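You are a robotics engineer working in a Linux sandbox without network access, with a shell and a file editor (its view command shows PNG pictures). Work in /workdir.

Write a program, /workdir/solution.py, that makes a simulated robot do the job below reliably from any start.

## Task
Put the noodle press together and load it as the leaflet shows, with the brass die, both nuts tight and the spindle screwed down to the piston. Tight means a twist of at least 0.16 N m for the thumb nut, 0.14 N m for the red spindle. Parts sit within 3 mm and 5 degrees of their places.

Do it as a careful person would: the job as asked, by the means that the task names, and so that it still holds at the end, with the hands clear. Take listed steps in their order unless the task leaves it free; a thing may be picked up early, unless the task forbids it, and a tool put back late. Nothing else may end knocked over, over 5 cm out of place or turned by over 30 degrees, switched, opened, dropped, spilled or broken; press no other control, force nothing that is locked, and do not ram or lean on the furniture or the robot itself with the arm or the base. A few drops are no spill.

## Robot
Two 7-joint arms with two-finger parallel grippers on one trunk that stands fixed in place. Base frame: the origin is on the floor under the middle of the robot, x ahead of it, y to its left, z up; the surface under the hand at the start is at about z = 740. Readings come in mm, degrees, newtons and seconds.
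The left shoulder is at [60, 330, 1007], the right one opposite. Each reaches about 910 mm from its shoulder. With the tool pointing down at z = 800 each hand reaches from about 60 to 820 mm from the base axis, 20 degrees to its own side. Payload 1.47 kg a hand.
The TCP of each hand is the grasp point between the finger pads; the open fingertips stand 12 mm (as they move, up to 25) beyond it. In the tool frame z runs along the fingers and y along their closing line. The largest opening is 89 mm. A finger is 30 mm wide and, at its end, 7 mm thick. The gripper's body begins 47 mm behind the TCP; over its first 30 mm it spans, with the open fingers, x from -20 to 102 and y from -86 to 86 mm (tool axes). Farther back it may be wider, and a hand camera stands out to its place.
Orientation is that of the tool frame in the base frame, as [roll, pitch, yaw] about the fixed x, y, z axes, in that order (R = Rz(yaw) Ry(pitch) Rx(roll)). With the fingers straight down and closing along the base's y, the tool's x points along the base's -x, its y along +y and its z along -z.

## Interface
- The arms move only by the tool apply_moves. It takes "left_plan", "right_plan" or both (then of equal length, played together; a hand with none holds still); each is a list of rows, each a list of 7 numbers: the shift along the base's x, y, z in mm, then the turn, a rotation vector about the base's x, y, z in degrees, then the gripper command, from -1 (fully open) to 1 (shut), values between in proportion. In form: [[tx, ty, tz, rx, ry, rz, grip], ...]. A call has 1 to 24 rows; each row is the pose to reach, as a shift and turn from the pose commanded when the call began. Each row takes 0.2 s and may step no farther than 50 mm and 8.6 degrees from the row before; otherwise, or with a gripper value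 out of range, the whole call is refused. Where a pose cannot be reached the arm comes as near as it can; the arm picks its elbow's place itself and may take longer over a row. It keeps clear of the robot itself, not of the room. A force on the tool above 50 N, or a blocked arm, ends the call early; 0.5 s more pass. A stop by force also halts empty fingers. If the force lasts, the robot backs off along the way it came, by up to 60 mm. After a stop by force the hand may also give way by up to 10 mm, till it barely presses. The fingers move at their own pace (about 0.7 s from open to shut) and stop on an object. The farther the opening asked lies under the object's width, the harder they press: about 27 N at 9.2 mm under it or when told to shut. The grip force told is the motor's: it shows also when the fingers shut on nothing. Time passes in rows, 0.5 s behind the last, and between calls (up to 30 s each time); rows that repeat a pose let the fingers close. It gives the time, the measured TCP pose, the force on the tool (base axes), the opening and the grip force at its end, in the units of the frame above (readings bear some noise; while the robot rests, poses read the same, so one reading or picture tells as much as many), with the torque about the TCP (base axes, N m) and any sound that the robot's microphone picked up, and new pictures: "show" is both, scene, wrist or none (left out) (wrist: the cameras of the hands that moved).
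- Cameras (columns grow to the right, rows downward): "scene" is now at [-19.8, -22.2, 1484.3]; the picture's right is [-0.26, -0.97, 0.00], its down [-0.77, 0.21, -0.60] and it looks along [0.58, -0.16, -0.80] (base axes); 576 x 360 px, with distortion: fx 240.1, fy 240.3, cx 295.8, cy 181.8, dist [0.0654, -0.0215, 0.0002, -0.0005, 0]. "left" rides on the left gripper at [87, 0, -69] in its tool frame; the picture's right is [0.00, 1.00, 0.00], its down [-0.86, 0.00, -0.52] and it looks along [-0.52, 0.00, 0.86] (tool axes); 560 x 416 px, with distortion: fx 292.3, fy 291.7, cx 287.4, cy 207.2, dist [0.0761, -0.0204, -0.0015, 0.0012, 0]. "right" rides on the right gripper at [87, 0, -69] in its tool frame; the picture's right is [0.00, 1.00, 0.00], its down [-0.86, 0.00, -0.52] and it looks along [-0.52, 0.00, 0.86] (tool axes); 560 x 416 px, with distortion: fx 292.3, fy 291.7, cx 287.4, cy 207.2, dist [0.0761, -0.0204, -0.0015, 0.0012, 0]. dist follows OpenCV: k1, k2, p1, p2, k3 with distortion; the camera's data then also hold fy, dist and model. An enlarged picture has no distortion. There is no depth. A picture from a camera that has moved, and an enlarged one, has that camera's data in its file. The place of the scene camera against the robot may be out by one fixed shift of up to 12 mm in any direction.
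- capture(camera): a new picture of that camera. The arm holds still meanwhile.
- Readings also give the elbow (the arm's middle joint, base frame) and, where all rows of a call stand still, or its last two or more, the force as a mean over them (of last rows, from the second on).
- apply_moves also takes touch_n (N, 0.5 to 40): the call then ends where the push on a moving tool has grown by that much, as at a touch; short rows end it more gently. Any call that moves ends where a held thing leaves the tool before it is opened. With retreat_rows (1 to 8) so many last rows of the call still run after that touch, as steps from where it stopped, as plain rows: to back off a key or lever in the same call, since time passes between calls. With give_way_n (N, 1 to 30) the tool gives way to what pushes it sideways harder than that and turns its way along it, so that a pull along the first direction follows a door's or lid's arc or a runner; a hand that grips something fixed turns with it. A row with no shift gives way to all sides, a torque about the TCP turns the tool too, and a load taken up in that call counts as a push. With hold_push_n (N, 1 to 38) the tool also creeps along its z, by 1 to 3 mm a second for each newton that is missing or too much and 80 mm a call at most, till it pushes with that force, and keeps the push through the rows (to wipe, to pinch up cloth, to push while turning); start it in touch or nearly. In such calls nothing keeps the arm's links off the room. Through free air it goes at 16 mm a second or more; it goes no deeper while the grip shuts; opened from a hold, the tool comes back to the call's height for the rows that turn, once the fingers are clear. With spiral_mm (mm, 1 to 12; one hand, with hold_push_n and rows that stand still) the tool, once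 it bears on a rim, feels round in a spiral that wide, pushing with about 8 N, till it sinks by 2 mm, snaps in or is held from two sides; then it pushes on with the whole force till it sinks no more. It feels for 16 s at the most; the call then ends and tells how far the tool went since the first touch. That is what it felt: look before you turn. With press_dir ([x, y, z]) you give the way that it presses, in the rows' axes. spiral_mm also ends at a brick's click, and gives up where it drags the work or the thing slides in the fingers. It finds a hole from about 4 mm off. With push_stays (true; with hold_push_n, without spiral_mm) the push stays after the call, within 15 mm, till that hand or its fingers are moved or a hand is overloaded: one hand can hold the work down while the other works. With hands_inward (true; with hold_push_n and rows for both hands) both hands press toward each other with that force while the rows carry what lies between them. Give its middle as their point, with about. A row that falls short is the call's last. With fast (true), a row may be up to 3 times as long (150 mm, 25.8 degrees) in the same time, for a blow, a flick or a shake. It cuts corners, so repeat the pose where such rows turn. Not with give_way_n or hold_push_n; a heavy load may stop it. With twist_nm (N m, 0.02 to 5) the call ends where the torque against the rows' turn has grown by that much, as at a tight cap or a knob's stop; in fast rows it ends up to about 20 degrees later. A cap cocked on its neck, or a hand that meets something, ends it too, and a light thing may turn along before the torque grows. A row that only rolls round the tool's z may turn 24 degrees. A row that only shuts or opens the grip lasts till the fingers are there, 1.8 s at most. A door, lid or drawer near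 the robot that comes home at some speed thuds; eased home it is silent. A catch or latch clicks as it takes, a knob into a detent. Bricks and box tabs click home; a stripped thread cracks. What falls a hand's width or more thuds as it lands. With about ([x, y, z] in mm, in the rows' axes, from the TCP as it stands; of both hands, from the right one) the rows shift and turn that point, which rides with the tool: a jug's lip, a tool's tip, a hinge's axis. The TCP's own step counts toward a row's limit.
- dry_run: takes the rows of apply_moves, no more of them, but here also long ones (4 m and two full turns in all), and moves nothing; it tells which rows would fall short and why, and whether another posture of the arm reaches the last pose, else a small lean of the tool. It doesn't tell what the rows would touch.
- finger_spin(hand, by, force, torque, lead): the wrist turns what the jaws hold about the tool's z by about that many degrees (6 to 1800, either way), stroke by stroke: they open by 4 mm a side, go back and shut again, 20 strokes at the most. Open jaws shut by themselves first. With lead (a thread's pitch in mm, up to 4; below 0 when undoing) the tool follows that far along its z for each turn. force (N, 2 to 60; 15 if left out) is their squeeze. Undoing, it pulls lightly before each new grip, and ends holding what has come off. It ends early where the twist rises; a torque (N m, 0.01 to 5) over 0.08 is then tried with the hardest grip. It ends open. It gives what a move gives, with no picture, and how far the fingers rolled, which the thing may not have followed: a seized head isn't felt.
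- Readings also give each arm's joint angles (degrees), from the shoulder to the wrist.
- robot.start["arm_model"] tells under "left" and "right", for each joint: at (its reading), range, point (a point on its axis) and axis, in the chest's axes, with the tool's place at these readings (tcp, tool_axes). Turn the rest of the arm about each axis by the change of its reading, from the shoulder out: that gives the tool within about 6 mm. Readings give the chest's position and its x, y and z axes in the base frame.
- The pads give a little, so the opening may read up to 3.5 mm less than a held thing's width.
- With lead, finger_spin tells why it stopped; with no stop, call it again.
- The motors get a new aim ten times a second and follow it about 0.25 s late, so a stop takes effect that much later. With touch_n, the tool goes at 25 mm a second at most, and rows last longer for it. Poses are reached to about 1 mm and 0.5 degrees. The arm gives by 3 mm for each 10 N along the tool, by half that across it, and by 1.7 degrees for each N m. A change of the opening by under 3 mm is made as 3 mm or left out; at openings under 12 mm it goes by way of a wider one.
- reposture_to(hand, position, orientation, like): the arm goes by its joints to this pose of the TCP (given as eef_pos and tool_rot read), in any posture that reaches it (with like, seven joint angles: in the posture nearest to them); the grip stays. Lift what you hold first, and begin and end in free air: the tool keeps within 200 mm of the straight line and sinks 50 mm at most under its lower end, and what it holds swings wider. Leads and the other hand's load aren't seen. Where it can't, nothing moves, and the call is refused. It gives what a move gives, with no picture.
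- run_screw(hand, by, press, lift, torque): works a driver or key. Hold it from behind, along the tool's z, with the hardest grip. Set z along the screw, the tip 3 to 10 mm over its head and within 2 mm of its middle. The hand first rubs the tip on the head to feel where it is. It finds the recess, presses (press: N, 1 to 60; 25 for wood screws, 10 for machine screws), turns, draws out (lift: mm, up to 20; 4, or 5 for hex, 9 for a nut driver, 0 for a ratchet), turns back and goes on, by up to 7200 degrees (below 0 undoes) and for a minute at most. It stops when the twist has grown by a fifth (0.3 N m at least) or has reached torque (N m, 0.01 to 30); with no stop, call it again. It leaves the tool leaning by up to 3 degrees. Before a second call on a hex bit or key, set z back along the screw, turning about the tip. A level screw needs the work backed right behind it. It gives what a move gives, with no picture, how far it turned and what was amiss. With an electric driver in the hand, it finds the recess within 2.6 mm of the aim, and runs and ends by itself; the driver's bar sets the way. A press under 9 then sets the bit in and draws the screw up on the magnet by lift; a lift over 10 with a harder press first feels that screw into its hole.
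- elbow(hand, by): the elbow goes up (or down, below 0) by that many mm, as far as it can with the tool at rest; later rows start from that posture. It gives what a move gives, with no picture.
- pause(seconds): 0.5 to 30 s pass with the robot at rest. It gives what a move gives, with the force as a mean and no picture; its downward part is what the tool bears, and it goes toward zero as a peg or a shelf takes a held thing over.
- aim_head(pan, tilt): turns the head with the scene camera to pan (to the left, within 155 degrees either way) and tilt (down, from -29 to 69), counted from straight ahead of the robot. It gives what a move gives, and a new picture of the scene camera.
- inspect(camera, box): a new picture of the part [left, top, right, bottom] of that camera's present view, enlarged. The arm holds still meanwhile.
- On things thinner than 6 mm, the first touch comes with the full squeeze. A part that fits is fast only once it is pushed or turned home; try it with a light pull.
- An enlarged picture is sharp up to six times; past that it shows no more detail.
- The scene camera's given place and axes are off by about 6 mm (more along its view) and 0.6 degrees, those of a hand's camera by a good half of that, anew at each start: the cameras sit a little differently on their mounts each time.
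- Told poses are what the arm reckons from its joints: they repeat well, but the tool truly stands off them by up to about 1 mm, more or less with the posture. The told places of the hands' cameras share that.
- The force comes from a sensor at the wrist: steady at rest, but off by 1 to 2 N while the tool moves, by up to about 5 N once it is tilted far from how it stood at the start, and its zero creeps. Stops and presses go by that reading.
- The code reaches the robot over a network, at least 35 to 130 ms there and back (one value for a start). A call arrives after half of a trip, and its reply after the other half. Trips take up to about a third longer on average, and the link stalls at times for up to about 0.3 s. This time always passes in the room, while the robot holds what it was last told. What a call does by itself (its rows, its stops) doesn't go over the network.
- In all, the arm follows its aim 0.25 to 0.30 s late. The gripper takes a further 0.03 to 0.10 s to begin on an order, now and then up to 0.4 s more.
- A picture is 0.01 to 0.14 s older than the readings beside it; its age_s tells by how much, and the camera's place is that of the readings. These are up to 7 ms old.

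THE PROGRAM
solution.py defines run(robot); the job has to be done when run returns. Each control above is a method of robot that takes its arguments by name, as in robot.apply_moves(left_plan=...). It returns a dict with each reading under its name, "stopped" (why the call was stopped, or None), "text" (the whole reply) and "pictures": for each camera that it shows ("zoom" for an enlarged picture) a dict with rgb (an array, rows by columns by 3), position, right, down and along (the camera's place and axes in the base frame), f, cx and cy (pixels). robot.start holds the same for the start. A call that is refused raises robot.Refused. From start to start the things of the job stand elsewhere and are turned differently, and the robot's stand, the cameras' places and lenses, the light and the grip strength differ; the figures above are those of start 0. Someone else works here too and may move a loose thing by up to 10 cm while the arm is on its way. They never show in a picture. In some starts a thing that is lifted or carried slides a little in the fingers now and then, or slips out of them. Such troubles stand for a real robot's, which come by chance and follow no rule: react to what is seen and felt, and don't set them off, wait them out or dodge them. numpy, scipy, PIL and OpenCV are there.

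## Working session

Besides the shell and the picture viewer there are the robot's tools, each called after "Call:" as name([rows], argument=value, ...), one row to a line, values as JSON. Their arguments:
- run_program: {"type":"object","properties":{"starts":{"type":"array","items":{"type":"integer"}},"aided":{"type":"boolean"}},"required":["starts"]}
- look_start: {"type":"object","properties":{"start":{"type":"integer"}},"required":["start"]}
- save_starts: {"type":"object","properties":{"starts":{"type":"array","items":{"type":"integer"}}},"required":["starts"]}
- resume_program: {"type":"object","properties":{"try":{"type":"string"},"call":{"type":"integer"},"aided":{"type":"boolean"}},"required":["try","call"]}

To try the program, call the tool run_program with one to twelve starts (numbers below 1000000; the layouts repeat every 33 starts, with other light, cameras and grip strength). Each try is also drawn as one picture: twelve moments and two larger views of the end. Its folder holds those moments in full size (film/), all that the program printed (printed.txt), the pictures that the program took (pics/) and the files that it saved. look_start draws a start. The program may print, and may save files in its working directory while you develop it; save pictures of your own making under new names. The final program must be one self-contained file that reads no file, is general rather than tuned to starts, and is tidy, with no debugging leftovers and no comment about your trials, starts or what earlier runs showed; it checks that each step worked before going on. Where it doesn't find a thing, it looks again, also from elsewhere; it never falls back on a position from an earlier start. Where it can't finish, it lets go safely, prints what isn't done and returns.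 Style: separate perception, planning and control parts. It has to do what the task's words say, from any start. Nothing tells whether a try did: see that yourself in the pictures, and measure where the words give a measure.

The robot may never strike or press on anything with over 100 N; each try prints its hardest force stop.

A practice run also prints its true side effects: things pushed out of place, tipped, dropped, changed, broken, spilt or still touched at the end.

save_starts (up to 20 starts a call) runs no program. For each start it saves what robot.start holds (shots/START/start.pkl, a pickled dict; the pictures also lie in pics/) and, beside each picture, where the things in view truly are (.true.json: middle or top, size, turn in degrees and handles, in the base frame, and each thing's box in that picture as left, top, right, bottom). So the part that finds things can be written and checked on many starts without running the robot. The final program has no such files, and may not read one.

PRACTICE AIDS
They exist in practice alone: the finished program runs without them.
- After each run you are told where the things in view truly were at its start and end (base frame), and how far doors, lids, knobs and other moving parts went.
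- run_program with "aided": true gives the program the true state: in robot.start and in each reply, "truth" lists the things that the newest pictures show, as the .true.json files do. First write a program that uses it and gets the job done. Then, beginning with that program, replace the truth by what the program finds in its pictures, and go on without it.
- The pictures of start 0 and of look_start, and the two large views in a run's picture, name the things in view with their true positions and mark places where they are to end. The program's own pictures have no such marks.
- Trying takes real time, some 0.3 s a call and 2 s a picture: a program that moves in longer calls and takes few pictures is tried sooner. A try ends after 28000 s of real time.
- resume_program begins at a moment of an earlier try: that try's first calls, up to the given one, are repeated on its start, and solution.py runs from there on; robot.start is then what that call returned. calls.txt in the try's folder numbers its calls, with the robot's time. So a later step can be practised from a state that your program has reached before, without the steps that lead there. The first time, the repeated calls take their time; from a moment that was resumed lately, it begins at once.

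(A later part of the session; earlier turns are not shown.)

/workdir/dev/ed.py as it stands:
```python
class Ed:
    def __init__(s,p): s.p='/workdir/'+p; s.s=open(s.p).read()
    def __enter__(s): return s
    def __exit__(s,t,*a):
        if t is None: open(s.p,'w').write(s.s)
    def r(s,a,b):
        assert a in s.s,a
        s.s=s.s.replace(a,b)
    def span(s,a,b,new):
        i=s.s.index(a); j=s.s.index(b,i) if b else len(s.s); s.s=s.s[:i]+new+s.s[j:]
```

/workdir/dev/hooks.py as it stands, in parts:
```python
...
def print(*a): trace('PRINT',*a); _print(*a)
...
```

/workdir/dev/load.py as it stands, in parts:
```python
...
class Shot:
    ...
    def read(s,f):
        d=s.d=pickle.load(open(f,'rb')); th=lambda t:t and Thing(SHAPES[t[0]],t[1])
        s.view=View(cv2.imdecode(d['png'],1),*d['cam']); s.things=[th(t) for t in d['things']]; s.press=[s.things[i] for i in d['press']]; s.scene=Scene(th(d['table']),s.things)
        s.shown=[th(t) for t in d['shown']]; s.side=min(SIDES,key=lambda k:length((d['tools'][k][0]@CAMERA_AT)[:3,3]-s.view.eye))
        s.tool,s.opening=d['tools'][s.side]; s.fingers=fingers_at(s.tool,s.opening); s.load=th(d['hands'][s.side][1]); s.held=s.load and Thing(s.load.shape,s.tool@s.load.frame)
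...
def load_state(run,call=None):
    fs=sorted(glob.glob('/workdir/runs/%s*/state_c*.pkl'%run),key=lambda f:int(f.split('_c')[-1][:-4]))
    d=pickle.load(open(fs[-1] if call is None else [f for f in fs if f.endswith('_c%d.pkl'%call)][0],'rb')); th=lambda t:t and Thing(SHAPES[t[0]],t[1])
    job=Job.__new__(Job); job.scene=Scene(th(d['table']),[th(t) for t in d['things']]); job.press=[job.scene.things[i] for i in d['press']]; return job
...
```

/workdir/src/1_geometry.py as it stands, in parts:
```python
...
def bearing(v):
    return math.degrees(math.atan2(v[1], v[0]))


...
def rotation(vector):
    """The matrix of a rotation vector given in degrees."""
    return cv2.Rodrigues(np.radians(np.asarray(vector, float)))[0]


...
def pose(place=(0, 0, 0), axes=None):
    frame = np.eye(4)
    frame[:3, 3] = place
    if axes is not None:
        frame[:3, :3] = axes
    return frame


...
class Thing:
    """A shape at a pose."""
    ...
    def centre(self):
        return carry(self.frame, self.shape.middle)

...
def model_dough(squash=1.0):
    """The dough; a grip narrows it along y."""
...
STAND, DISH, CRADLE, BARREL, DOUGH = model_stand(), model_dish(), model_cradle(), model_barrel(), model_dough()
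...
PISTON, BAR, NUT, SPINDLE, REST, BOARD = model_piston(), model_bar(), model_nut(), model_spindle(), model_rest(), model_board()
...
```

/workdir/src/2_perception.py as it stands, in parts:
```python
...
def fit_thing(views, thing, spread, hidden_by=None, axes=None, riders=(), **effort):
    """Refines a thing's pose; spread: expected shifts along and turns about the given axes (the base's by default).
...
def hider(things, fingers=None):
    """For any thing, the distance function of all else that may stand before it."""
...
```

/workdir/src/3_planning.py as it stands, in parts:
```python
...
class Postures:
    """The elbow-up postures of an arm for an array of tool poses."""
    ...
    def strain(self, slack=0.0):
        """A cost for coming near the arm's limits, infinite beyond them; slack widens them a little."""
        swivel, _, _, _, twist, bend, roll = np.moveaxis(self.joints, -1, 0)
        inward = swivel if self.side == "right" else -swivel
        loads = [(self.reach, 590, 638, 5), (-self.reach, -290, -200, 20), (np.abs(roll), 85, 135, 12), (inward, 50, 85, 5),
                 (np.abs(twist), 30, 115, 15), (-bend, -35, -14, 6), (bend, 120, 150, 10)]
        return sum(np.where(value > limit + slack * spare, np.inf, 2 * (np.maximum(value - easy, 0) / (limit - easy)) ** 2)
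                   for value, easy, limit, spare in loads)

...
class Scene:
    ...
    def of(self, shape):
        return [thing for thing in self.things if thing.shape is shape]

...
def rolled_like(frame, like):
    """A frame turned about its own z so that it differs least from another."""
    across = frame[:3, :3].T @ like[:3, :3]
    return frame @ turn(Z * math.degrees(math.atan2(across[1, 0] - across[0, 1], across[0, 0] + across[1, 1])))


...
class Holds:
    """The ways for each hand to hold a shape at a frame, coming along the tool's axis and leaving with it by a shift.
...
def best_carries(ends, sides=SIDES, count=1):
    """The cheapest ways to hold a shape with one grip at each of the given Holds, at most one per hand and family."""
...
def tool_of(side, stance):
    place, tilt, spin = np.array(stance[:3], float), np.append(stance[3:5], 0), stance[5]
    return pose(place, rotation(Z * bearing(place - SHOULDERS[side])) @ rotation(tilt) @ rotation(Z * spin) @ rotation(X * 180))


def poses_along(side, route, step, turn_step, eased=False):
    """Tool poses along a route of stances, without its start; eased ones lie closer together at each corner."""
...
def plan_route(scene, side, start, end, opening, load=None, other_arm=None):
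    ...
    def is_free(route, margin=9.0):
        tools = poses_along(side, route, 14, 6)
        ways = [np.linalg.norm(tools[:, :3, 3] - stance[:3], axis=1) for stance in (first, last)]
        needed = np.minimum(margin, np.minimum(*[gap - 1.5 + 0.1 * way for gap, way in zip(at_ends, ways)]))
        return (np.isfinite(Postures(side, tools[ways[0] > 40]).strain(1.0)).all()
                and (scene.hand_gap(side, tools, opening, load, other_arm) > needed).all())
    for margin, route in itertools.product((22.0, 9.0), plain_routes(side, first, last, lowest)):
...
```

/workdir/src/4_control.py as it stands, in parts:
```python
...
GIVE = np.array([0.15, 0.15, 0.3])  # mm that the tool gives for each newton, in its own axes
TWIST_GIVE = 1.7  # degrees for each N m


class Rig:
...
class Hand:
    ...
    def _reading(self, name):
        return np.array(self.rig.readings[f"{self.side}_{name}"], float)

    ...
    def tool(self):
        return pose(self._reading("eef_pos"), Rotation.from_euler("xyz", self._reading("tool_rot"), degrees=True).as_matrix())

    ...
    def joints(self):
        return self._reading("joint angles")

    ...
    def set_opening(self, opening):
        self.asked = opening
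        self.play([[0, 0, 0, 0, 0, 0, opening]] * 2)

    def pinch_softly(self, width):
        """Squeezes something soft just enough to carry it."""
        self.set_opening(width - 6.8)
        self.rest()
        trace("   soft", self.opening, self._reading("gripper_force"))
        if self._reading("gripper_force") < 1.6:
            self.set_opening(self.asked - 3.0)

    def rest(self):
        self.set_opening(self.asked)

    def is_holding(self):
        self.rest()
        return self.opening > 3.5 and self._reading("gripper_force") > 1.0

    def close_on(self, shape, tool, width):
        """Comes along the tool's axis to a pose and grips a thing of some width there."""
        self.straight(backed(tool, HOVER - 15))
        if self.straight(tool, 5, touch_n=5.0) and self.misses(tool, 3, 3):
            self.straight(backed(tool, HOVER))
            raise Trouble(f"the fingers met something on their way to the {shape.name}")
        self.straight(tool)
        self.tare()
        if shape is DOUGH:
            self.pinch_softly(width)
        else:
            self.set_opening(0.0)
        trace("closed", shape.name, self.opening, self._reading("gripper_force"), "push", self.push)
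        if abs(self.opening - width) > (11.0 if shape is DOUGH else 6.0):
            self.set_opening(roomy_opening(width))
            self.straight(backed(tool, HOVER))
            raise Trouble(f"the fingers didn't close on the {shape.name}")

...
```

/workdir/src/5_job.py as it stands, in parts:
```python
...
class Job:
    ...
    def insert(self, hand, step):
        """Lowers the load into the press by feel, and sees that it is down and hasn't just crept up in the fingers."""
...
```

View /tmp/a.png

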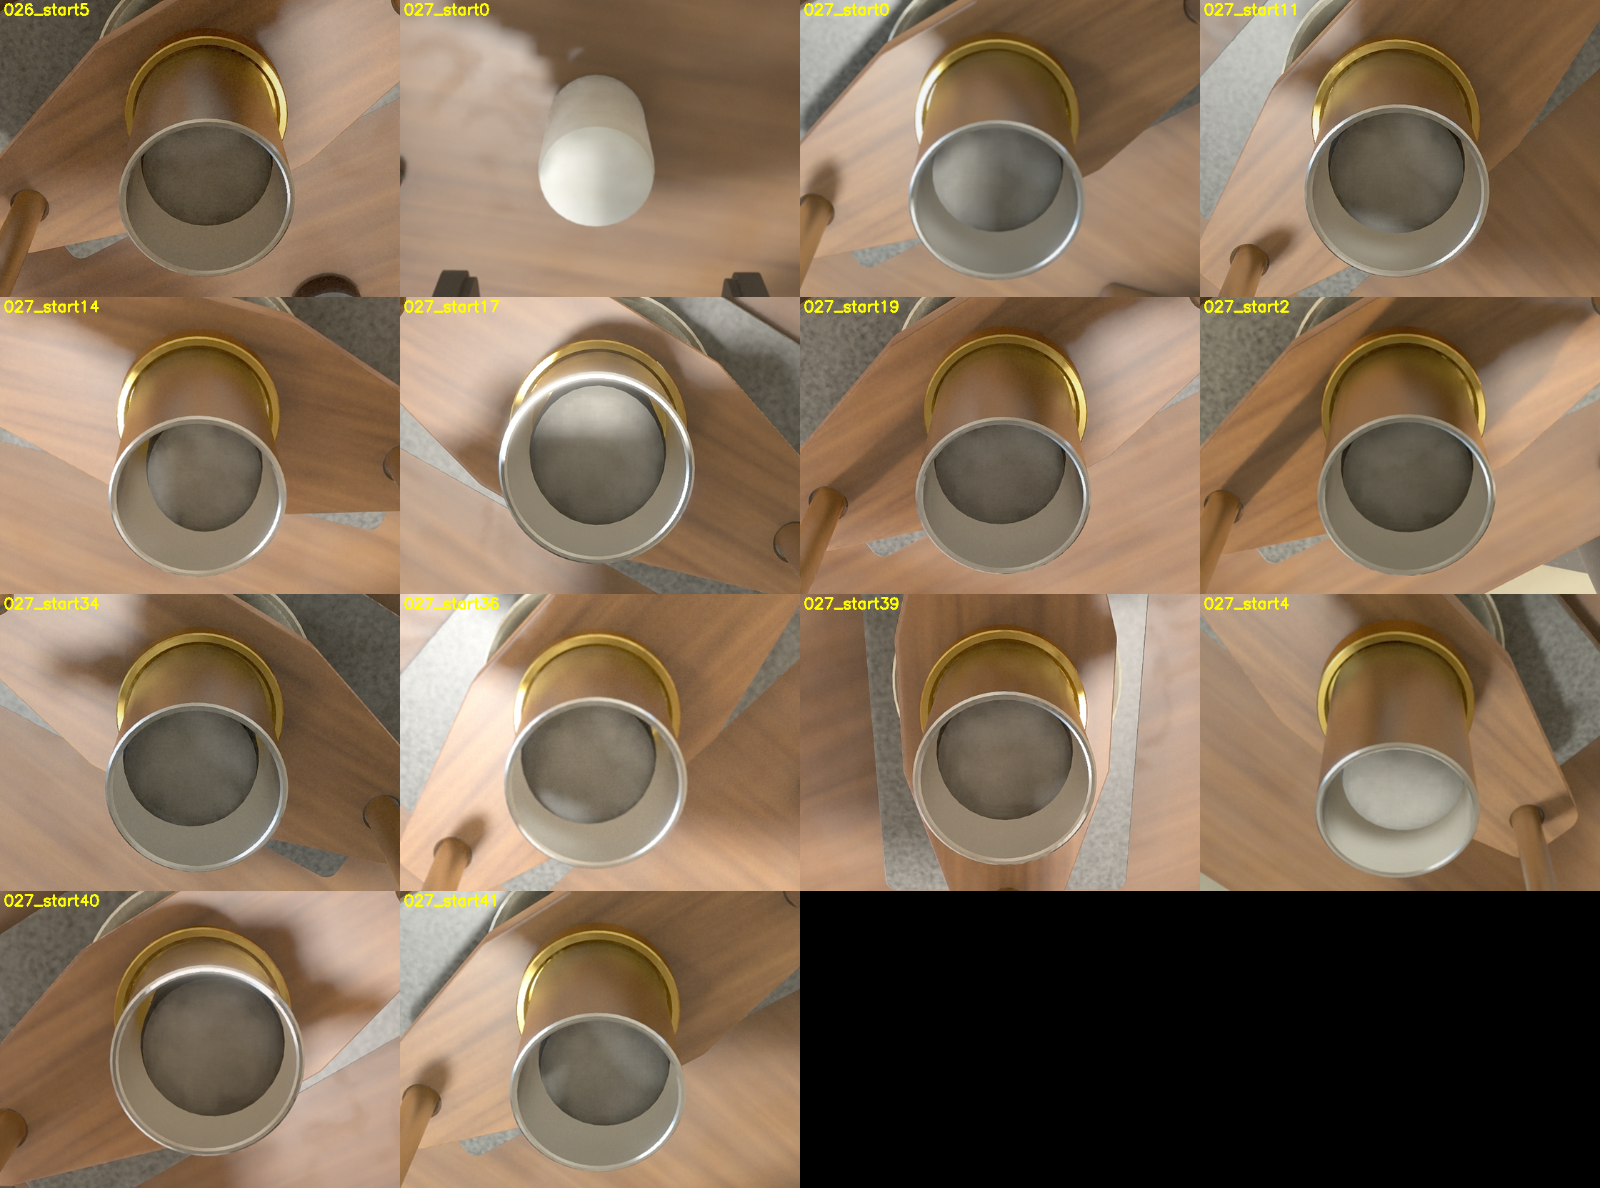

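```bash
cd /workdir; export OMP_NUM_THREADS=1; cat > /tmp/d2.py <<'E'
exec(open('/workdir/dev/load.py').read())
M={q:model_dough(q) for q in np.arange(.8,1.021,.02)}
for d in sorted(glob.glob('/workdir/runs/02[67]*')):
    for f in sorted(glob.glob(d+'/v*_placed.pkl')+glob.glob(d+'/v*_look.pkl')):
        s=Shot.__new__(Shot); dd=pickle.load(open(f,'rb'))
        if dd['shown'] and dd['shown'][0][0]=='dough':
            s.read(f); t=s.shown[0]; fr=rolled_like(t.frame,pose(axes=rotation(Z*(bearing(s.tool[:3,1])-90))))
            if 'look' in f and not ('start14' in d or 'start0' in d): continue
            sc={q:fit_thing([s.view],Thing(m,fr),(2,2,.7,0,0,0),hider(s.press,s.fingers),starts=12).score for q,m in M.items()}
            b=max(sc,key=sc.get); print(f[14:],'%.2f %.2f'%(b,sc[b]),flush=True)
            if 'placed' in f: break
E
python3 /tmp/d2.py
```

```text
026_start10/v036_placed.pkl 1.00 0.95
026_start11/v036_placed.pkl 1.00 0.90
026_start12/v056_placed.pkl 1.00 0.95
026_start13/v041_placed.pkl 1.00 0.92
026_start14/v033_look.pkl 1.00 0.83
026_start14/v039_placed.pkl 1.00 0.90
026_start15/v036_placed.pkl 1.00 0.94
026_start16/v039_placed.pkl 1.00 0.90
026_start18/v038_placed.pkl 1.02 0.85
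026_start5/v036_placed.pkl 1.00 0.94
026_start6/v039_placed.pkl 1.00 0.85
026_start9/v036_placed.pkl 1.00 0.94
027_start0/v035_look.pkl 1.00 0.82
027_start0/v039_look.pkl 1.00 0.85
027_start0/v045_placed.pkl 1.00 0.91
027_start11/v036_placed.pkl 1.00 0.91
027_start14/v030_look.pkl 1.00 0.83
027_start14/v034_look.pkl 0.90 0.84
027_start14/v040_placed.pkl 0.88 0.91
027_start17/v036_placed.pkl 0.98 0.89
027_start19/v035_placed.pkl 1.00 0.96
027_start2/v043_placed.pkl 1.00 0.93
027_start34/v039_placed.pkl 1.00 0.95
027_start36/v038_placed.pkl 1.00 0.90
027_start39/v036_placed.pkl 1.00 0.95
027_start4/v036_placed.pkl 1.00 0.81
027_start40/v036_placed.pkl 1.00 0.87
027_start41/v039_placed.pkl 1.00 0.92
```

```bash
cd /workdir; cat > solution.py <<'E'
def run(robot):
    r = robot.pause(seconds=1)
    print(r['right_grip_width'], r['right_gripper_force'])
    raise SystemExit
E
```

```text
(no output)
```

Call:
resume_program(try="027_start14", call=155, aided=true)

```text
start 14: the program ran to its end; ended at 286 s after 1 calls; force stops 0; side effects: press dough broken; picture: runs/028_start14/film.png
truly, at the start (base frame, mm): noodle press stand middle [584.0, -109.0, 847.0], turned -88.0 degrees; noodle dish middle [427.0, -159.0, 759.0], turned 72.0 degrees; wooden cradle middle [666.0, 180.0, 748.0], turned 109.0 degrees; brass die middle [511.0, 110.0, 750.0], turned -99.0 degrees; steel barrel middle [789.0, -314.0, 775.0], turned -128.0 degrees; rice dough middle [359.0, -518.0, 766.0], turned -14.0 degrees; piston middle [360.0, -427.0, 757.0], turned -107.0 degrees; cross bar middle [531.0, -316.0, 749.0], turned -174.0 degrees; thumb nut middle [723.0, -52.0, 748.0], turned 43.0 degrees; thumb nut middle [395.0, -251.0, 748.0], turned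 -87.0 degrees; red spindle middle [540.0, -529.0, 756.0], turned -134.0 degrees; dough board middle [435.0, -445.0, 742.0], turned -98.0 degrees; slotted steel die middle [533.0, 299.0, 750.0], turned -98.0 degrees
truly, at the end (base frame, mm): noodle press stand middle [584.0, -109.0, 847.0], turned -88.0 degrees; noodle dish middle [584.0, -109.0, 783.0], turned 120.0 degrees; wooden cradle middle [583.0, -109.0, 824.0], turned 92.0 degrees; brass die middle [584.0, -109.0, 834.0], turned -97.0 degrees; steel barrel middle [584.0, -109.0, 872.0], turned -81.0 degrees; rice dough middle [363.0, -516.0, 766.0], turned -21.0 degrees; piston middle [360.0, -427.0, 757.0], turned -107.0 degrees; cross bar middle [531.0, -316.0, 749.0], turned -174.0 degrees; thumb nut middle [723.0, -52.0, 748.0], turned 43.0 degrees; thumb nut middle [395.0, -251.0, 748.0], turned -87.0 degrees; red spindle middle [540.0, -529.0, 756.0], turned -134.0 degrees; dough board middle [435.0, -445.0, 742.0], turned -98.0 degrees; spindle rest middle [615.0, -455.0, 755.0], turned -98.0 degrees
53.7 0.0
```

```bash
cd /workdir; cat > solution.py <<'E'
def run(robot):
    g = 1 - 2 * 32.6 / 89
    r = robot.start
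    print(r['right_grip_width'], r['right_gripper_force'])
    for i in range(6):
        r = robot.apply_moves(right_plan=[[0, 0, 0, 0, 0, 0, g]])
        print(r['t'], r['right_grip_width'], r['right_gripper_force'], r['right_ft_force'], r['stopped'])
E
```

```text
(no output)
```

Call:
resume_program(try="027_start14", call=140, aided=true)

```text
start 14: the program ran to its end; ended at 266 s after 6 calls; force stops 0; side effects: press dough is still touched; picture: runs/029_start14/film.png
truly, at the start (base frame, mm): noodle press stand middle [584.0, -109.0, 847.0], turned -88.0 degrees; noodle dish middle [427.0, -159.0, 759.0], turned 72.0 degrees; wooden cradle middle [666.0, 180.0, 748.0], turned 109.0 degrees; brass die middle [511.0, 110.0, 750.0], turned -99.0 degrees; steel barrel middle [789.0, -314.0, 775.0], turned -128.0 degrees; rice dough middle [359.0, -518.0, 766.0], turned -14.0 degrees; piston middle [360.0, -427.0, 757.0], turned -107.0 degrees; cross bar middle [531.0, -316.0, 749.0], turned -174.0 degrees; thumb nut middle [723.0, -52.0, 748.0], turned 43.0 degrees; thumb nut middle [395.0, -251.0, 748.0], turned -87.0 degrees; red spindle middle [540.0, -529.0, 756.0], turned -134.0 degrees; dough board middle [435.0, -445.0, 742.0], turned -98.0 degrees; slotted steel die middle [533.0, 299.0, 750.0], turned -98.0 degrees
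truly, at the end (base frame, mm): noodle press stand middle [584.0, -109.0, 847.0], turned -88.0 degrees; noodle dish middle [584.0, -109.0, 783.0], turned 120.0 degrees; wooden cradle middle [583.0, -109.0, 824.0], turned 92.0 degrees; brass die middle [584.0, -109.0, 834.0], turned -97.0 degrees; steel barrel middle [584.0, -109.0, 872.0], turned -81.0 degrees; rice dough middle [360.0, -517.0, 767.0], turned -15.0 degrees; piston middle [360.0, -427.0, 757.0], turned -107.0 degrees; cross bar middle [531.0, -316.0, 749.0], turned -174.0 degrees; thumb nut middle [723.0, -52.0, 748.0], turned 43.0 degrees; thumb nut middle [395.0, -251.0, 748.0], turned -87.0 degrees; red spindle middle [540.0, -529.0, 756.0], turned -134.0 degrees; dough board middle [435.0, -445.0, 742.0], turned -98.0 degrees; spindle rest middle [615.0, -455.0, 755.0], turned -98.0 degrees
33.6 3.0
261.6 33.6 3.7 [0.9, 0.1, 1.9] None
262.4 33.6 3.2 [0.9, 0.0, 1.9] None
263.2 33.6 4.0 [0.8, 0.2, 1.8] None
264.0 33.6 3.6 [0.9, 0.2, 1.9] None
264.8 33.6 3.2 [0.8, 0.1, 1.9] None
265.6 33.6 3.1 [0.9, 0.2, 2.0] None
```

```bash
cd /workdir; cat > dev/x5.py <<'E'
import cv2
def run(robot):
    g = 1 - 2 * ASK / 89
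    def go(rows):
        r = robot.apply_moves(right_plan=rows)
        print(r['t'], r['right_eef_pos'][2], r['right_grip_width'], r['right_gripper_force'], r['right_ft_force'], r['stopped'])
        return r
    def pic(n):
        r = robot.inspect(camera='right', box=[150,170,430,378]); cv2.imwrite('v%03d_x.jpg'%n, r['pictures']['zoom']['rgb'][...,::-1])
        print([(t['centre'],t['size']) for t in r['truth'] if t['name']=='rice dough'])
    go([[0,0,0,0,0,0,g]]*2); go([[0,0,0,0,0,0,g]]*2)
    go([[0,0,z,0,0,0,g] for z in (10,20,30,40,40)]); pic(0)
    for i in range(3):
        r=go([[0,0,z,0,0,0,g] for z in (10,20)]); pic(i+1)
E
(echo "ASK=32.6"; cat dev/x5.py) > solution.py; python3 - <<'E'
import pickle
print([t for t in pickle.load(open('/workdir/runs/027_start14/v034_look.pkl','rb'))['truth'] if 'rice' in t['name']])
print([t for t in pickle.load(open('/workdir/runs/027_start14/v031_load.pkl','rb'))['truth'] if 'rice' in t['name']])
E
```

```text
[{'name': 'rice dough', 'centre': [363.0, -516.0, 766.0], 'size': [39.0, 39.0, 53.0], 'yaw': -21.0, 'tilt': 0, 'foot_top_z': [740.0, 793.0]}]
[{'name': 'rice dough', 'centre': [359.0, -516.0, 804.0], 'size': [39.0, 39.0, 53.0], 'yaw': -17.0, 'tilt': 1, 'foot_top_z': [777.0, 831.0]}]
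```

Call:
resume_program(try="027_start14", call=138, aided=true)

```text
start 14: the program ran to its end; ended at 267 s after 10 calls; force stops 0; side effects: press dough broken; picture: runs/030_start14/film.png
truly, at the start (base frame, mm): noodle press stand middle [584.0, -109.0, 847.0], turned -88.0 degrees; noodle dish middle [427.0, -159.0, 759.0], turned 72.0 degrees; wooden cradle middle [666.0, 180.0, 748.0], turned 109.0 degrees; brass die middle [511.0, 110.0, 750.0], turned -99.0 degrees; steel barrel middle [789.0, -314.0, 775.0], turned -128.0 degrees; rice dough middle [359.0, -518.0, 766.0], turned -14.0 degrees; piston middle [360.0, -427.0, 757.0], turned -107.0 degrees; cross bar middle [531.0, -316.0, 749.0], turned -174.0 degrees; thumb nut middle [723.0, -52.0, 748.0], turned 43.0 degrees; thumb nut middle [395.0, -251.0, 748.0], turned -87.0 degrees; red spindle middle [540.0, -529.0, 756.0], turned -134.0 degrees; dough board middle [435.0, -445.0, 742.0], turned -98.0 degrees; slotted steel die middle [533.0, 299.0, 750.0], turned -98.0 degrees
truly, at the end (base frame, mm): noodle press stand middle [584.0, -109.0, 847.0], turned -88.0 degrees; noodle dish middle [584.0, -109.0, 783.0], turned 120.0 degrees; wooden cradle middle [583.0, -109.0, 824.0], turned 92.0 degrees; brass die middle [584.0, -109.0, 834.0], turned -97.0 degrees; steel barrel middle [584.0, -109.0, 872.0], turned -81.0 degrees; rice dough middle [359.0, -516.0, 766.0], turned -22.0 degrees; piston middle [360.0, -427.0, 757.0], turned -107.0 degrees; cross bar middle [531.0, -316.0, 749.0], turned -174.0 degrees; thumb nut middle [723.0, -52.0, 748.0], turned 43.0 degrees; thumb nut middle [395.0, -251.0, 748.0], turned -87.0 degrees; red spindle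 middle [540.0, -529.0, 756.0], turned -134.0 degrees; dough board middle [435.0, -445.0, 742.0], turned -98.0 degrees; spindle rest middle [615.0, -455.0, 755.0], turned -98.0 degrees
259.8 806.4 33.6 3.2 [0.5, 0.2, 1.4] None
260.8 806.4 33.6 3.4 [0.8, 0.2, 1.7] None
263.5 846.1 32.1 0.0 [0.1, 0.2, 0.2] stopped in row 5 (right hand): the held thing left the tool; the commanded pose is now the measured one
[([359.0, -516.0, 766.0], [39.0, 39.0, 53.0])]
264.7 866.1 32.1 0.0 [0.2, 0.4, -0.1] None
[([359.0, -516.0, 766.0], [39.0, 39.0, 53.0])]
265.8 885.7 32.1 0.1 [-0.1, 0.3, -0.2] None
[([359.0, -516.0, 766.0], [39.0, 39.0, 53.0])]
266.9 905.7 32.1 0.2 [0.3, 0.1, 0.0] None
[([359.0, -516.0, 766.0], [39.0, 39.0, 53.0])]
```

```bash
cd /workdir; (echo "ASK=35.6"; cat dev/x5.py) > solution.py
```

```text
(no output)
```

Call:
resume_program(try="027_start14", call=138, aided=true)

```text
start 14: the program ran to its end; ended at 266 s after 10 calls; force stops 0; side effects: press dough is still touched; picture: runs/031_start14/film.png
truly, at the start (base frame, mm): noodle press stand middle [584.0, -109.0, 847.0], turned -88.0 degrees; noodle dish middle [427.0, -159.0, 759.0], turned 72.0 degrees; wooden cradle middle [666.0, 180.0, 748.0], turned 109.0 degrees; brass die middle [511.0, 110.0, 750.0], turned -99.0 degrees; steel barrel middle [789.0, -314.0, 775.0], turned -128.0 degrees; rice dough middle [359.0, -518.0, 766.0], turned -14.0 degrees; piston middle [360.0, -427.0, 757.0], turned -107.0 degrees; cross bar middle [531.0, -316.0, 749.0], turned -174.0 degrees; thumb nut middle [723.0, -52.0, 748.0], turned 43.0 degrees; thumb nut middle [395.0, -251.0, 748.0], turned -87.0 degrees; red spindle middle [540.0, -529.0, 756.0], turned -134.0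 degrees; dough board middle [435.0, -445.0, 742.0], turned -98.0 degrees; slotted steel die middle [533.0, 299.0, 750.0], turned -98.0 degrees
truly, at the end (base frame, mm): noodle press stand middle [584.0, -109.0, 847.0], turned -88.0 degrees; noodle dish middle [584.0, -109.0, 783.0], turned 120.0 degrees; wooden cradle middle [583.0, -109.0, 824.0], turned 92.0 degrees; brass die middle [584.0, -109.0, 834.0], turned -97.0 degrees; steel barrel middle [584.0, -109.0, 872.0], turned -81.0 degrees; rice dough middle [359.0, -516.0, 866.0], turned -15.0 degrees; piston middle [360.0, -427.0, 757.0], turned -107.0 degrees; cross bar middle [531.0, -316.0, 749.0], turned -174.0 degrees; thumb nut middle [723.0, -52.0, 748.0], turned 43.0 degrees; thumb nut middle [395.0, -251.0, 748.0], turned -87.0 degrees; red spindle middle [540.0, -529.0, 756.0], turned -134.0 degrees; dough board middle [435.0, -445.0, 742.0], turned -98.0 degrees; spindle rest middle [615.0, -455.0, 755.0], turned -98.0 degrees
259.8 806.1 36.0 1.4 [0.1, 0.3, 0.9] None
260.8 806.1 36.0 1.5 [0.4, 0.3, 1.0] None
262.4 845.5 36.0 1.9 [0.2, 0.3, -0.6] None
[([360.0, -517.0, 806.0], [39.0, 39.0, 53.0])]
263.5 865.4 36.0 1.6 [0.1, 0.1, -0.5] None
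[([359.0, -517.0, 826.0], [39.0, 39.0, 53.0])]
264.7 885.5 36.0 1.5 [0.2, 0.4, -0.8] None
[([359.0, -517.0, 846.0], [39.0, 39.0, 53.0])]
265.9 905.7 36.0 0.8 [0.2, 0.0, -0.8] None
[([359.0, -516.0, 866.0], [39.0, 39.0, 53.0])]
```

```bash
cd /workdir; (echo "ASK=34.8"; cat dev/x5.py; cat <<'E'
    for s in (1,-1,1,-1):
        go([[s*30*k,s*10*k,0,s*4*k,0,s*6*k,g] for k in (0.4,1.2,2.2,3.2,4,4.4,4.4)]); pic(5)
    for s in (1,-1):
        go([[0,0,0,0,s*7*k,0,g] for k in (0.4,1.2,2.2,3.2,4,4.4,4.4)]); pic(6+s)
E
) > solution.py
```

```text
(no output)
```

Call:
resume_program(try="027_start14", call=138, aided=true)

```text
start 14: the program ran to its end; ended at 278 s after 22 calls; force stops 0; side effects: press dough is still touched; picture: runs/032_start14/film.png
truly, at the start (base frame, mm): noodle press stand middle [584.0, -109.0, 847.0], turned -88.0 degrees; noodle dish middle [427.0, -159.0, 759.0], turned 72.0 degrees; wooden cradle middle [666.0, 180.0, 748.0], turned 109.0 degrees; brass die middle [511.0, 110.0, 750.0], turned -99.0 degrees; steel barrel middle [789.0, -314.0, 775.0], turned -128.0 degrees; rice dough middle [359.0, -518.0, 766.0], turned -14.0 degrees; piston middle [360.0, -427.0, 757.0], turned -107.0 degrees; cross bar middle [531.0, -316.0, 749.0], turned -174.0 degrees; thumb nut middle [723.0, -52.0, 748.0], turned 43.0 degrees; thumb nut middle [395.0, -251.0, 748.0], turned -87.0 degrees; red spindle middle [540.0, -529.0, 756.0], turned -134.0 degrees; dough board middle [435.0, -445.0, 742.0], turned -98.0 degrees; slotted steel die middle [533.0, 299.0, 750.0], turned -98.0 degrees
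truly, at the end (base frame, mm): noodle press stand middle [584.0, -109.0, 847.0], turned -88.0 degrees; noodle dish middle [584.0, -109.0, 783.0], turned 120.0 degrees; wooden cradle middle [583.0, -109.0, 824.0], turned 92.0 degrees; brass die middle [584.0, -109.0, 834.0], turned -97.0 degrees; steel barrel middle [584.0, -109.0, 872.0], turned -81.0 degrees; rice dough middle [361.0, -518.0, 865.0], turned -18.0 degrees; piston middle [360.0, -427.0, 757.0], turned -107.0 degrees; cross bar middle [531.0, -316.0, 749.0], turned -174.0 degrees; thumb nut middle [723.0, -52.0, 748.0], turned 43.0 degrees; thumb nut middle [395.0, -251.0, 748.0], turned -87.0 degrees; red spindle middle [540.0, -529.0, 756.0], turned -134.0 degrees; dough board middle [435.0, -445.0, 742.0], turned -98.0 degrees; spindle rest middle [615.0, -455.0, 755.0], turned -98.0 degrees
259.8 806.2 35.1 1.9 [0.4, 0.2, 0.9] None
260.8 806.2 35.1 2.0 [0.6, 0.3, 1.2] None
262.4 846.1 35.1 2.4 [0.0, 0.2, -0.7] None
[([360.0, -517.0, 806.0], [39.0, 39.0, 53.0])]
263.5 865.3 35.1 1.9 [0.3, 0.2, -0.5] None
[([359.0, -517.0, 826.0], [39.0, 39.0, 53.0])]
264.7 885.7 35.1 2.1 [0.1, 0.4, -0.7] None
[([359.0, -517.0, 846.0], [39.0, 39.0, 53.0])]
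265.8 905.3 35.1 1.3 [-0.2, 0.4, -0.9] None
[([360.0, -517.0, 866.0], [39.0, 39.0, 53.0])]
267.9 905.3 35.1 2.2 [-0.2, -0.1, -0.9] None
[([489.0, -461.0, 868.0], [39.0, 39.0, 53.0])]
270.0 905.3 35.1 1.7 [0.7, 0.1, -0.9] None
[([359.0, -517.0, 866.0], [39.0, 39.0, 53.0])]
272.1 905.7 35.1 2.5 [0.0, 0.4, -0.5] None
[([490.0, -462.0, 867.0], [39.0, 39.0, 53.0])]
274.1 905.7 35.1 1.6 [0.0, 0.4, -0.6] None
[([360.0, -518.0, 865.0], [39.0, 39.0, 53.0])]
276.2 905.7 35.1 1.4 [-0.3, 0.3, -0.5] None
[([340.0, -518.0, 871.0], [39.0, 39.0, 53.0])]
278.4 905.4 35.1 1.7 [0.0, 0.3, -0.8] None
[([361.0, -518.0, 865.0], [39.0, 39.0, 53.0])]
```

```bash
cd /workdir; export OMP_NUM_THREADS=1; for d in runs/027*; do echo $d rep $(grep -c reposture $d/calls.txt) elbow $(grep -c elbow $d/calls.txt) J $(grep -c " J " $d/log.txt) wind $(grep -c winding $d/log.txt); done; cat > /tmp/r1.py <<'E'
exec(open('/workdir/dev/load.py').read())
for R in ([[ 552,-413,822,-25,-38,-174],[565,-262,1020,-29,-39,-188],[520,-208,1007,3,-47,-161],[629,-23,1029,27,-13,64]],):
    T=poses_along('right',list(np.array(R,float)),14,6)
    print(np.round(Postures('right',T).joints[:,4:]).astype(int).tolist())
E
python3 /tmp/r1.py; grep -h "plans spindle" runs/02[67]*/log.txt | cut -c1-200
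```

```text
runs/027_start0 rep 19 elbow 0 J 7 wind 0
runs/027_start11 rep 13 elbow 0 J 52 wind 0
runs/027_start14 rep 12 elbow 0 J 3 wind 0
runs/027_start17 rep 11 elbow 0 J 61 wind 0
runs/027_start19 rep 14 elbow 0 J 47 wind 0
runs/027_start2 rep 15 elbow 0 J 3 wind 0
runs/027_start34 rep 14 elbow 1 J 79 wind 2
runs/027_start36 rep 13 elbow 0 J 23 wind 0
runs/027_start39 rep 8 elbow 0 J 11 wind 0
runs/027_start4 rep 11 elbow 0 J 5 wind 0
runs/027_start40 rep 14 elbow 0 J 14 wind 0
runs/027_start41 rep 8 elbow 0 J 6 wind 0
[[-102, 27, -86], [-100, 27, -88], [-97, 27, -90], [-94, 27, -92], [-92, 28, -94], [-89, 28, -97], [-87, 28, -99], [-84, 29, -101], [-82, 29, -103], [-79, 30, -105], [-77, 30, -107], [-74, 31, -108], [-72, 32, -110], [-70, 33, -112], [-68, 34, -113], [-66, 35, -115], [-65, 36, -116], [-63, 37, -117], [-61, 31, -123], [-58, 24, -129], [-55, 18, -135], [-58, 13, -132], [-70, 13, -118], [-62, 13, -125], [78, 13, 75], [75, 13, 73], [71, 13, 72], [66, 12, 72], [61, 12, 74], [53, 12, 77], [45, 12, 82], [38, 13, 84], [34, 14, 83], [32, 16, 80], [31, 18, 76], [31, 19, 71], [30, 21, 65], [30, 23, 60], [30, 25, 54], [30, 26, 49], [30, 28, 43], [30, 30, 37], [30, 31, 32], [30, 33, 26], [30, 35, 20], [30, 37, 15], [30, 38, 9], [30, 40, 4], [30, 42, -2], [30, 43, -7], [30, 45, -13], [30, 47, -18], [30, 49, -24], [30, 51, -29], [30, 52, -35], [30, 54, -40], [30, 56, -46], [30, 58, -51], [30, 60, -56], [30, 62, -62], [30, 64, -67], [31, 66, -72], [31, 68, -77], [31, 70, -83]]
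[586 1048s] plans spindle [('Carry', (9.3), 'right', (0, -30, 0))]
[672 1139s] plans spindle [('Carry', (11.4), 'right', (0, 45, 180))]
[567 1038s] plans spindle [('Carry', (12.8), 'right', (0, 37, 180))]
[499 956s] plans spindle [('Carry', (10.2), 'right', (0, 30, 180))]
[502 967s] plans spindle [('Carry', (10.2), 'right', (0, -22, 0))]
[511 984s] plans spindle [('Carry', (9.2), 'right', (0, -22, 0))]
[514 986s] plans spindle [('Carry', (12.5), 'left', (0, 30, 180))]
[521 951s] plans spindle [('Carry', (7.6), 'right', (0, -30, 0))]
[531 947s] plans spindle [('Carry', (9.3), 'right', (0, -30, 0))]
[572 1047s] plans spindle [('Carry', (22.6), 'right', (0, -60, 0)), ('Relay', (17.6), 'right', (0, 75, 180))]
[590 1088s] plans spindle [('Carry', (9.6), 'left', (0, -30, 0))]
[592 1122s] plans spindle [('Carry', (7.7), 'right', (0, -30, 0))]
[563 972s] plans spindle [('Carry', (15.7), 'right', (0, 60, 180))]
[535 960s] plans spindle [('Carry', (10.8), 'right', (0, -30, 0))]
[525 1014s] plans spindle [('Carry', (12.2), 'right', (0, -30, 0))]
[500 930s] plans spindle []
[503 939s] plans spindle [('Carry', (26.9), 'left', (1, 60, 180)), ('Relay', (21.3), 'left', (1, 60, 180))]
[520 980s] plans spindle [('Carry', (9.5), 'right', (0, -30, 0))]
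[547 1009s] plans spindle [('Carry', (16.1), 'right', (0, 60, 180))]
[488 894s] plans spindle [('Carry', (11.8), 'right', (0, -30, 0))]
[561 992s] plans spindle [('Carry', (10.4), 'right', (0, -30, 0))]
[555 966s] plans spindle [('Carry', (21.7), 'right', (0, -60, 0)), ('Relay', (17.6), 'right', (0, 75, 180))]
[572 1004s] plans spindle [('Carry', (9.6), 'left', (0, -30, 0))]
[575 1014s] plans spindle [('Carry', (9.4), 'left', (0, 30, 180))]
[485 898s] plans spindle [('Carry', (8.0), 'right', (0, -30, 0))]
[485 914s] plans spindle [('Carry', (19.6), 'right', (0, -45, 0)), ('Relay', (17.0), 'right', (0, -75, 180))]
[501 951s] plans spindle [('Carry', (9.7), 'left', (0, -30, 0))]
[486 905s] plans spindle [('Carry', (10.9), 'left', (0, -30, 0))]
```

```bash
cd /workdir; export OMP_NUM_THREADS=1; python3 - <<'E'
import sys; sys.path.insert(0,'dev')
from ed import Ed
with Ed('src/4_control.py') as e:
    e.span("    def pinch_softly(self, width):","    def rest(self):","")
    e.span("    def is_holding(self):","    def close_on(",'''    def is_holding(self):
        forces = []
        for _ in range(4):
            self.rest()
            forces.append(self._reading("gripper_force"))
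        return self.opening > 3.5 and np.mean(forces) > 0.7

''')
    e.r('''        if shape is DOUGH:
            self.pinch_softly(width)
        else:
            self.set_opening(0.0)
''','''        self.set_opening(width - DOUGH_SQUEEZE if shape is DOUGH else 0.0)
''')
    e.r("> (11.0 if shape is DOUGH else 6.0):","> (8.0 if shape is DOUGH else 6.0):")
    e.r("TWIST_GIVE = 1.7  # degrees for each N m\n","TWIST_GIVE = 1.7  # degrees for each N m\nDOUGH_SQUEEZE = 4.5  # mm under its width: enough to carry it, far from denting it\n")
with Ed('src/3_planning.py') as e:
    e.r("(-bend, -35, -14, 6)","(-bend, -38, -18, 2)")
    e.r('''        return (np.isfinite(Postures(side, tools[ways[0] > 40]).strain(1.0)).all()
''','''        postures = Postures(side, np.concatenate([[tool_of(side, route[0])], tools]))
        return (np.isfinite(postures.strain(1.0)[1:][ways[0] > 40]).all() and np.abs(np.diff(postures.joints, axis=0)).max() < 25
''')
E
head -c 600 shots/9/pics/*scene*.true.json; ls shots shots/9 shots/9/pics; cat > /tmp/r2.py <<'E'
exec(open('/workdir/dev/load.py').read())
fs=sorted(glob.glob('/workdir/runs/026_start9/state_c*.pkl'),key=lambda f:int(f.split('_c')[-1][:-4]))
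job=load_state('026_start9',int(fs[0].split('_c')[-1][:-4]))
for t in job.scene.things: print(t.shape.name,t.centre,bearing(t.frame[:3,0]))
nut=max(job.scene.of(NUT),key=lambda t:t.centre[0])
H=Holds(job.scene,NUT,nut.frame,Z*40,[nut]); print(best_carries([H]))
H=Holds(job.scene,NUT,nut.frame,np.array([-30,10,15]),[nut],slack=.5); print(best_carries([H]))
H=Holds(job.scene,NUT,nut.frame,Z*40,[nut,job.stand]); print(best_carries([H]))
E
python3 /tmp/r2.py
```

```text
{"time_s": 0.0, "things": [{"name": "noodle press stand", "centre": [680.0, 150.0, 847.0], "size": [220.0, 120.0, 215.0], "yaw": 91.0, "tilt": 0, "foot_top_z": [740.0, 955.0], "box": [248, 143, 310, 200]}, {"name": "noodle dish", "centre": [504.0, 202.0, 759.0], "size": [91.0, 91.0, 38.0], "yaw": 75.0, "tilt": 0, "foot_top_z": [740.0, 778.0], "box": [242, 206, 270, 230]}, {"name": "wooden cradle", "centre": [667.0, 371.0, 748.0], "size": [196.0, 76.0, 16.0], "yaw": 145.0, "tilt": 0, "foot_top_z": [740.0, 756.0], "box": [199, 168, 242, 200]}, {"name": "brass die", "centre": [472.0, 389.0, 750.0shots:
0
1
10
11
12
13
14
15
16
17
18
19
2
3
4
5
6
7
8
9

shots/9:
pics
start.pkl

shots/9/pics:
000_left.json
000_left.png
000_left.true.json
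000_right.json
000_right.png
000_right.true.json
000_scene.json
000_scene.png
000_scene.true.json
leaflet [820.19 374.25 874.75] 8.784366015688
stand [680.54 150.72 847.5 ] 91.41304578526814
dough board [ 558.66 -206.39  742.05] 0.0
spindle rest [ 738.48 -180.19  754.08] 3.687561048951673
dish [505.42 202.96 756.72] 0.0
dough [511.84   9.88 764.44] 0.0007932014556046275
cradle [667.75 372.07 746.37] 144.74764363710221
piston [ 576.9  -317.95  756.51] 0.0
brass die [471.62 389.33 750.05] 0.0
steel die [506.29 542.96 749.8 ] 0.0
cross bar [ 642.02 -145.85  748.64] 85.9269674989041
barrel [ 699.66 -314.53  774.75] 0.0
thumb nut [886.54 -64.44 748.22] 0.0
spindle [712.97 -22.17 756.06] -13.117840597612751
[]
[Carry(cost=np.float64(13.425947842207606), side='right', grip=Grip(frame=array([[-0.5 , -0.  , -0.87, 13.92],
       [-0.  ,  1.  , -0.  ,  0.  ],
       [ 0.87,  0.  , -0.5 , 29.02],
       [ 0.  ,  0.  ,  0.  ,  1.  ]]), width=29.6, cost=np.float64(2.1623529411764704), family=(0, 60, 180)), frames=(array([[ -0.71,   0.71,   0.  , 886.54],
       [ -0.71,  -0.71,   0.  , -64.44],
       [  0.  ,   0.  ,   1.  , 739.77],
       [  0.  ,   0.  ,   0.  ,   1.  ]]),))]
[]
```

```bash
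cd /workdir; python3 - <<'E'
import json,glob,numpy as np
S={'l':np.array([60,330,1007]),'r':np.array([60,-330,1007])}
for s in range(20):
    T={}
    for f in glob.glob('shots/%d/pics/*.true.json'%s):
        for t in json.load(open(f))['things']: T[(t['name'],tuple(t['centre']))]=t
    st=[t for t in T.values() if 'stand' in t['name']][0]
    far=sorted([(int(min(np.linalg.norm(t['centre']-p) for p in S.values())),t['name'].split()[-1],t['centre'][:2],t['yaw']) for t in T.values() if t['name'].split()[-1] in 'dish cradle die barrel dough piston bar nut spindle'.split() and 'slotted' not in t['name']])[-2:]
    print(s,st['centre'][:2],st['yaw'],len([1 for k in T if 'nut' in k[0]]),far)
E
awk '/== step 7/{f=1} f' runs/026_start9/log.txt | grep -v -E " J |stroke|creep|err|pull|first turn" | cut -c1-170 | head -40
```

```text
0 [527.0, -68.0] -38.0 2 [(600, 'dough', [606.0, -266.0], 71.0), (617, 'cradle', [597.0, 170.0], 113.0)]
1 [629.0, -6.0] -89.0 2 [(732, 'nut', [725.0, -166.0], 46.0), (776, 'cradle', [783.0, 218.0], 76.0)]
2 [438.0, 118.0] -88.0 2 [(651, 'barrel', [610.0, -70.0], 127.0), (791, 'nut', [759.0, -64.0], 71.0)]
3 [599.0, -52.0] -11.0 2 [(638, 'cradle', [638.0, 249.0], 87.0), (740, 'dough', [752.0, -225.0], 140.0)]
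4 [504.0, -104.0] -101.0 2 [(629, 'nut', [616.0, -190.0], 168.0), (632, 'piston', [626.0, -462.0], -141.0)]
5 [626.0, 206.0] 108.0 2 [(680, 'spindle', [682.0, -217.0], -138.0), (877, 'bar', [838.0, 16.0], -71.0)]
6 [629.0, 20.0] 155.0 2 [(742, 'die', [744.0, 197.0], 28.0), (788, 'nut', [804.0, -301.0], 100.0)]
7 [534.0, 280.0] -69.0 2 [(716, 'spindle', [701.0, -132.0], 92.0), (735, 'nut', [721.0, 139.0], -67.0)]
8 [554.0, -67.0] -29.0 2 [(703, 'cradle', [714.0, 308.0], 135.0), (722, 'nut', [730.0, -405.0], 160.0)]
9 [680.0, 150.0] 91.0 2 [(874, 'nut', [862.0, 95.0], 2.0), (905, 'nut', [886.0, -66.0], -154.0)]
10 [672.0, 42.0] -79.0 2 [(711, 'cradle', [723.0, 346.0], -80.0), (819, 'nut', [837.0, -316.0], -10.0)]
11 [599.0, 22.0] -7.0 2 [(675, 'spindle', [667.0, -173.0], -40.0), (790, 'bar', [800.0, -225.0], -63.0)]
12 [679.0, 29.0] -9.0 2 [(765, 'die', [758.0, 148.0], 128.0), (805, 'bar', [807.0, -172.0], 8.0)]
13 [438.0, -93.0] -174.0 2 [(666, 'piston', [624.0, -77.0], 21.0), (679, 'nut', [688.0, -312.0], -121.0)]
14 [584.0, -109.0] -88.0 2 [(764, 'nut', [723.0, -52.0], 43.0), (765, 'barrel', [789.0, -314.0], -128.0)]
15 [468.0, -105.0] 19.0 2 [(660, 'cradle', [630.0, 119.0], -79.0), (662, 'nut', [632.0, -120.0], 74.0)]
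16 [534.0, 25.0] -87.0 2 [(575, 'cradle', [573.0, 310.0], -58.0), (711, 'dough', [729.0, -327.0], -129.0)]
17 [606.0, 147.0] -86.0 2 [(751, 'piston', [738.0, 124.0], 46.0), (801, 'nut', [770.0, -63.0], 80.0)]
18 [574.0, -74.0] 82.0 2 [(732, 'cradle', [721.0, 149.0], 101.0), (741, 'nut', [698.0, -55.0], 131.0)]
19 [554.0, 150.0] -81.0 2 [(674, 'spindle', [667.0, 176.0], -165.0), (746, 'nut', [696.0, -37.0], -79.0)]
[205 391s] == step 7
[205 391s] plans thumb nut [('Carry', (44.5), 'right', (0, 60, 180)), ('Relay', (32.3), 'right', (0, -60, 0))]
[209 408s] look thumb nut [(([-1.27, -3.  ,  0.14]), 0.85, 2.27, 0.73, 0.0), (([-4.91, -2.92,  6.75]), 0.4, 1.32, 0.74, 90.0), (([ 3.38, -2.96,  0.13]), 0.41, 1.29, 0.71,
[214 416s] closed thumb nut 30.10 27.8 push [ 0.2 -0.3  0.2]
[216 417s] load [ 0.36 -0.01  0.31] [-0.   1.3 -0. ] 0.90 depth 10.00
[218 427s] PRINT setback: reposture_to was refused: it found no way there; nothing moved
[218 427s] == step 7
[220 428s] load [-0.2   0.18  0.15] [ 0.05 -0.03  0.08] 0.93 depth 10.00
[221 434s] PRINT setback: reposture_to was refused: it found no way there; nothing moved
[221 434s] == step 7
[223 435s] load [ 0.03 -0.13 -0.11] [0.04 0.43 0.06] 0.88 depth 10.00
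[226 440s] load [-0.3   0.06  0.23] [0.04 0.11 0.07] 0.89 depth 9.00
[227 440s] press [ 5.2  -1.88  0.68] -0.48 0.53
[231 447s] lower left -1.66
[232 447s] load [0.4  0.03 0.05] [0.02 1.01 0.03] 0.89 depth 10.00
[232 447s] inserted -1.34
[243 467s] press [-1.92  2.99 -0.13] -1.36 0.48
[244 467s] on thread [-0.1  -0.18  0.27] 0.85
[249 477s] closed thumb nut 29.70 28.0 push [-3.6  0.3  0.1]
[354 702s] PRINT the thumb nut is tight at 0.35 N m
[355 702s] press [-0.12  0.1   0.61] 0.17 0.57
[356 702s] placed thumb nut [-0.41  0.18 -0.52] 0.35 0.81
[356 702s] == step 8
[368 721s]    suspect [862.81  95.15 747.61] 0.60 1.94 [(0, 0.89, 2.27, 0.63)]
[368 721s] plans thumb nut []
[368 721s] PRINT setback: no hand can bring the thumb nut to its place
[368 721s] == step 8
[371 729s]    suspect [862.89  94.93 747.91] 0.61 1.81 [(0, 0.86, 2.12, 0.52)]
[371 729s] plans thumb nut []
[371 729s] PRINT setback: no hand can bring the thumb nut to its place
[371 729s] == step 8
[374 734s]    suspect [862.82  95.18 747.97] 0.62 1.83 [(0, 0.86, 2.14, 0.52)]
[374 734s] plans thumb nut []
[374 734s] PRINT setback: no hand can bring the thumb nut to its place
[374 734s] == step 8
[377 740s]    suspect [862.73  95.19 747.83] 0.58 1.78 [(0, 0.87, 2.17, 0.49)]
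[377 740s] plans thumb nut []
[377 740s] PRINT setback: no hand can bring the thumb nut to its place
[377 740s] == step 8
[380 748s]    suspect [862.7   95.68 747.81] 0.52 1.82 [(0, 0.87, 2.29, 0.64)]
```

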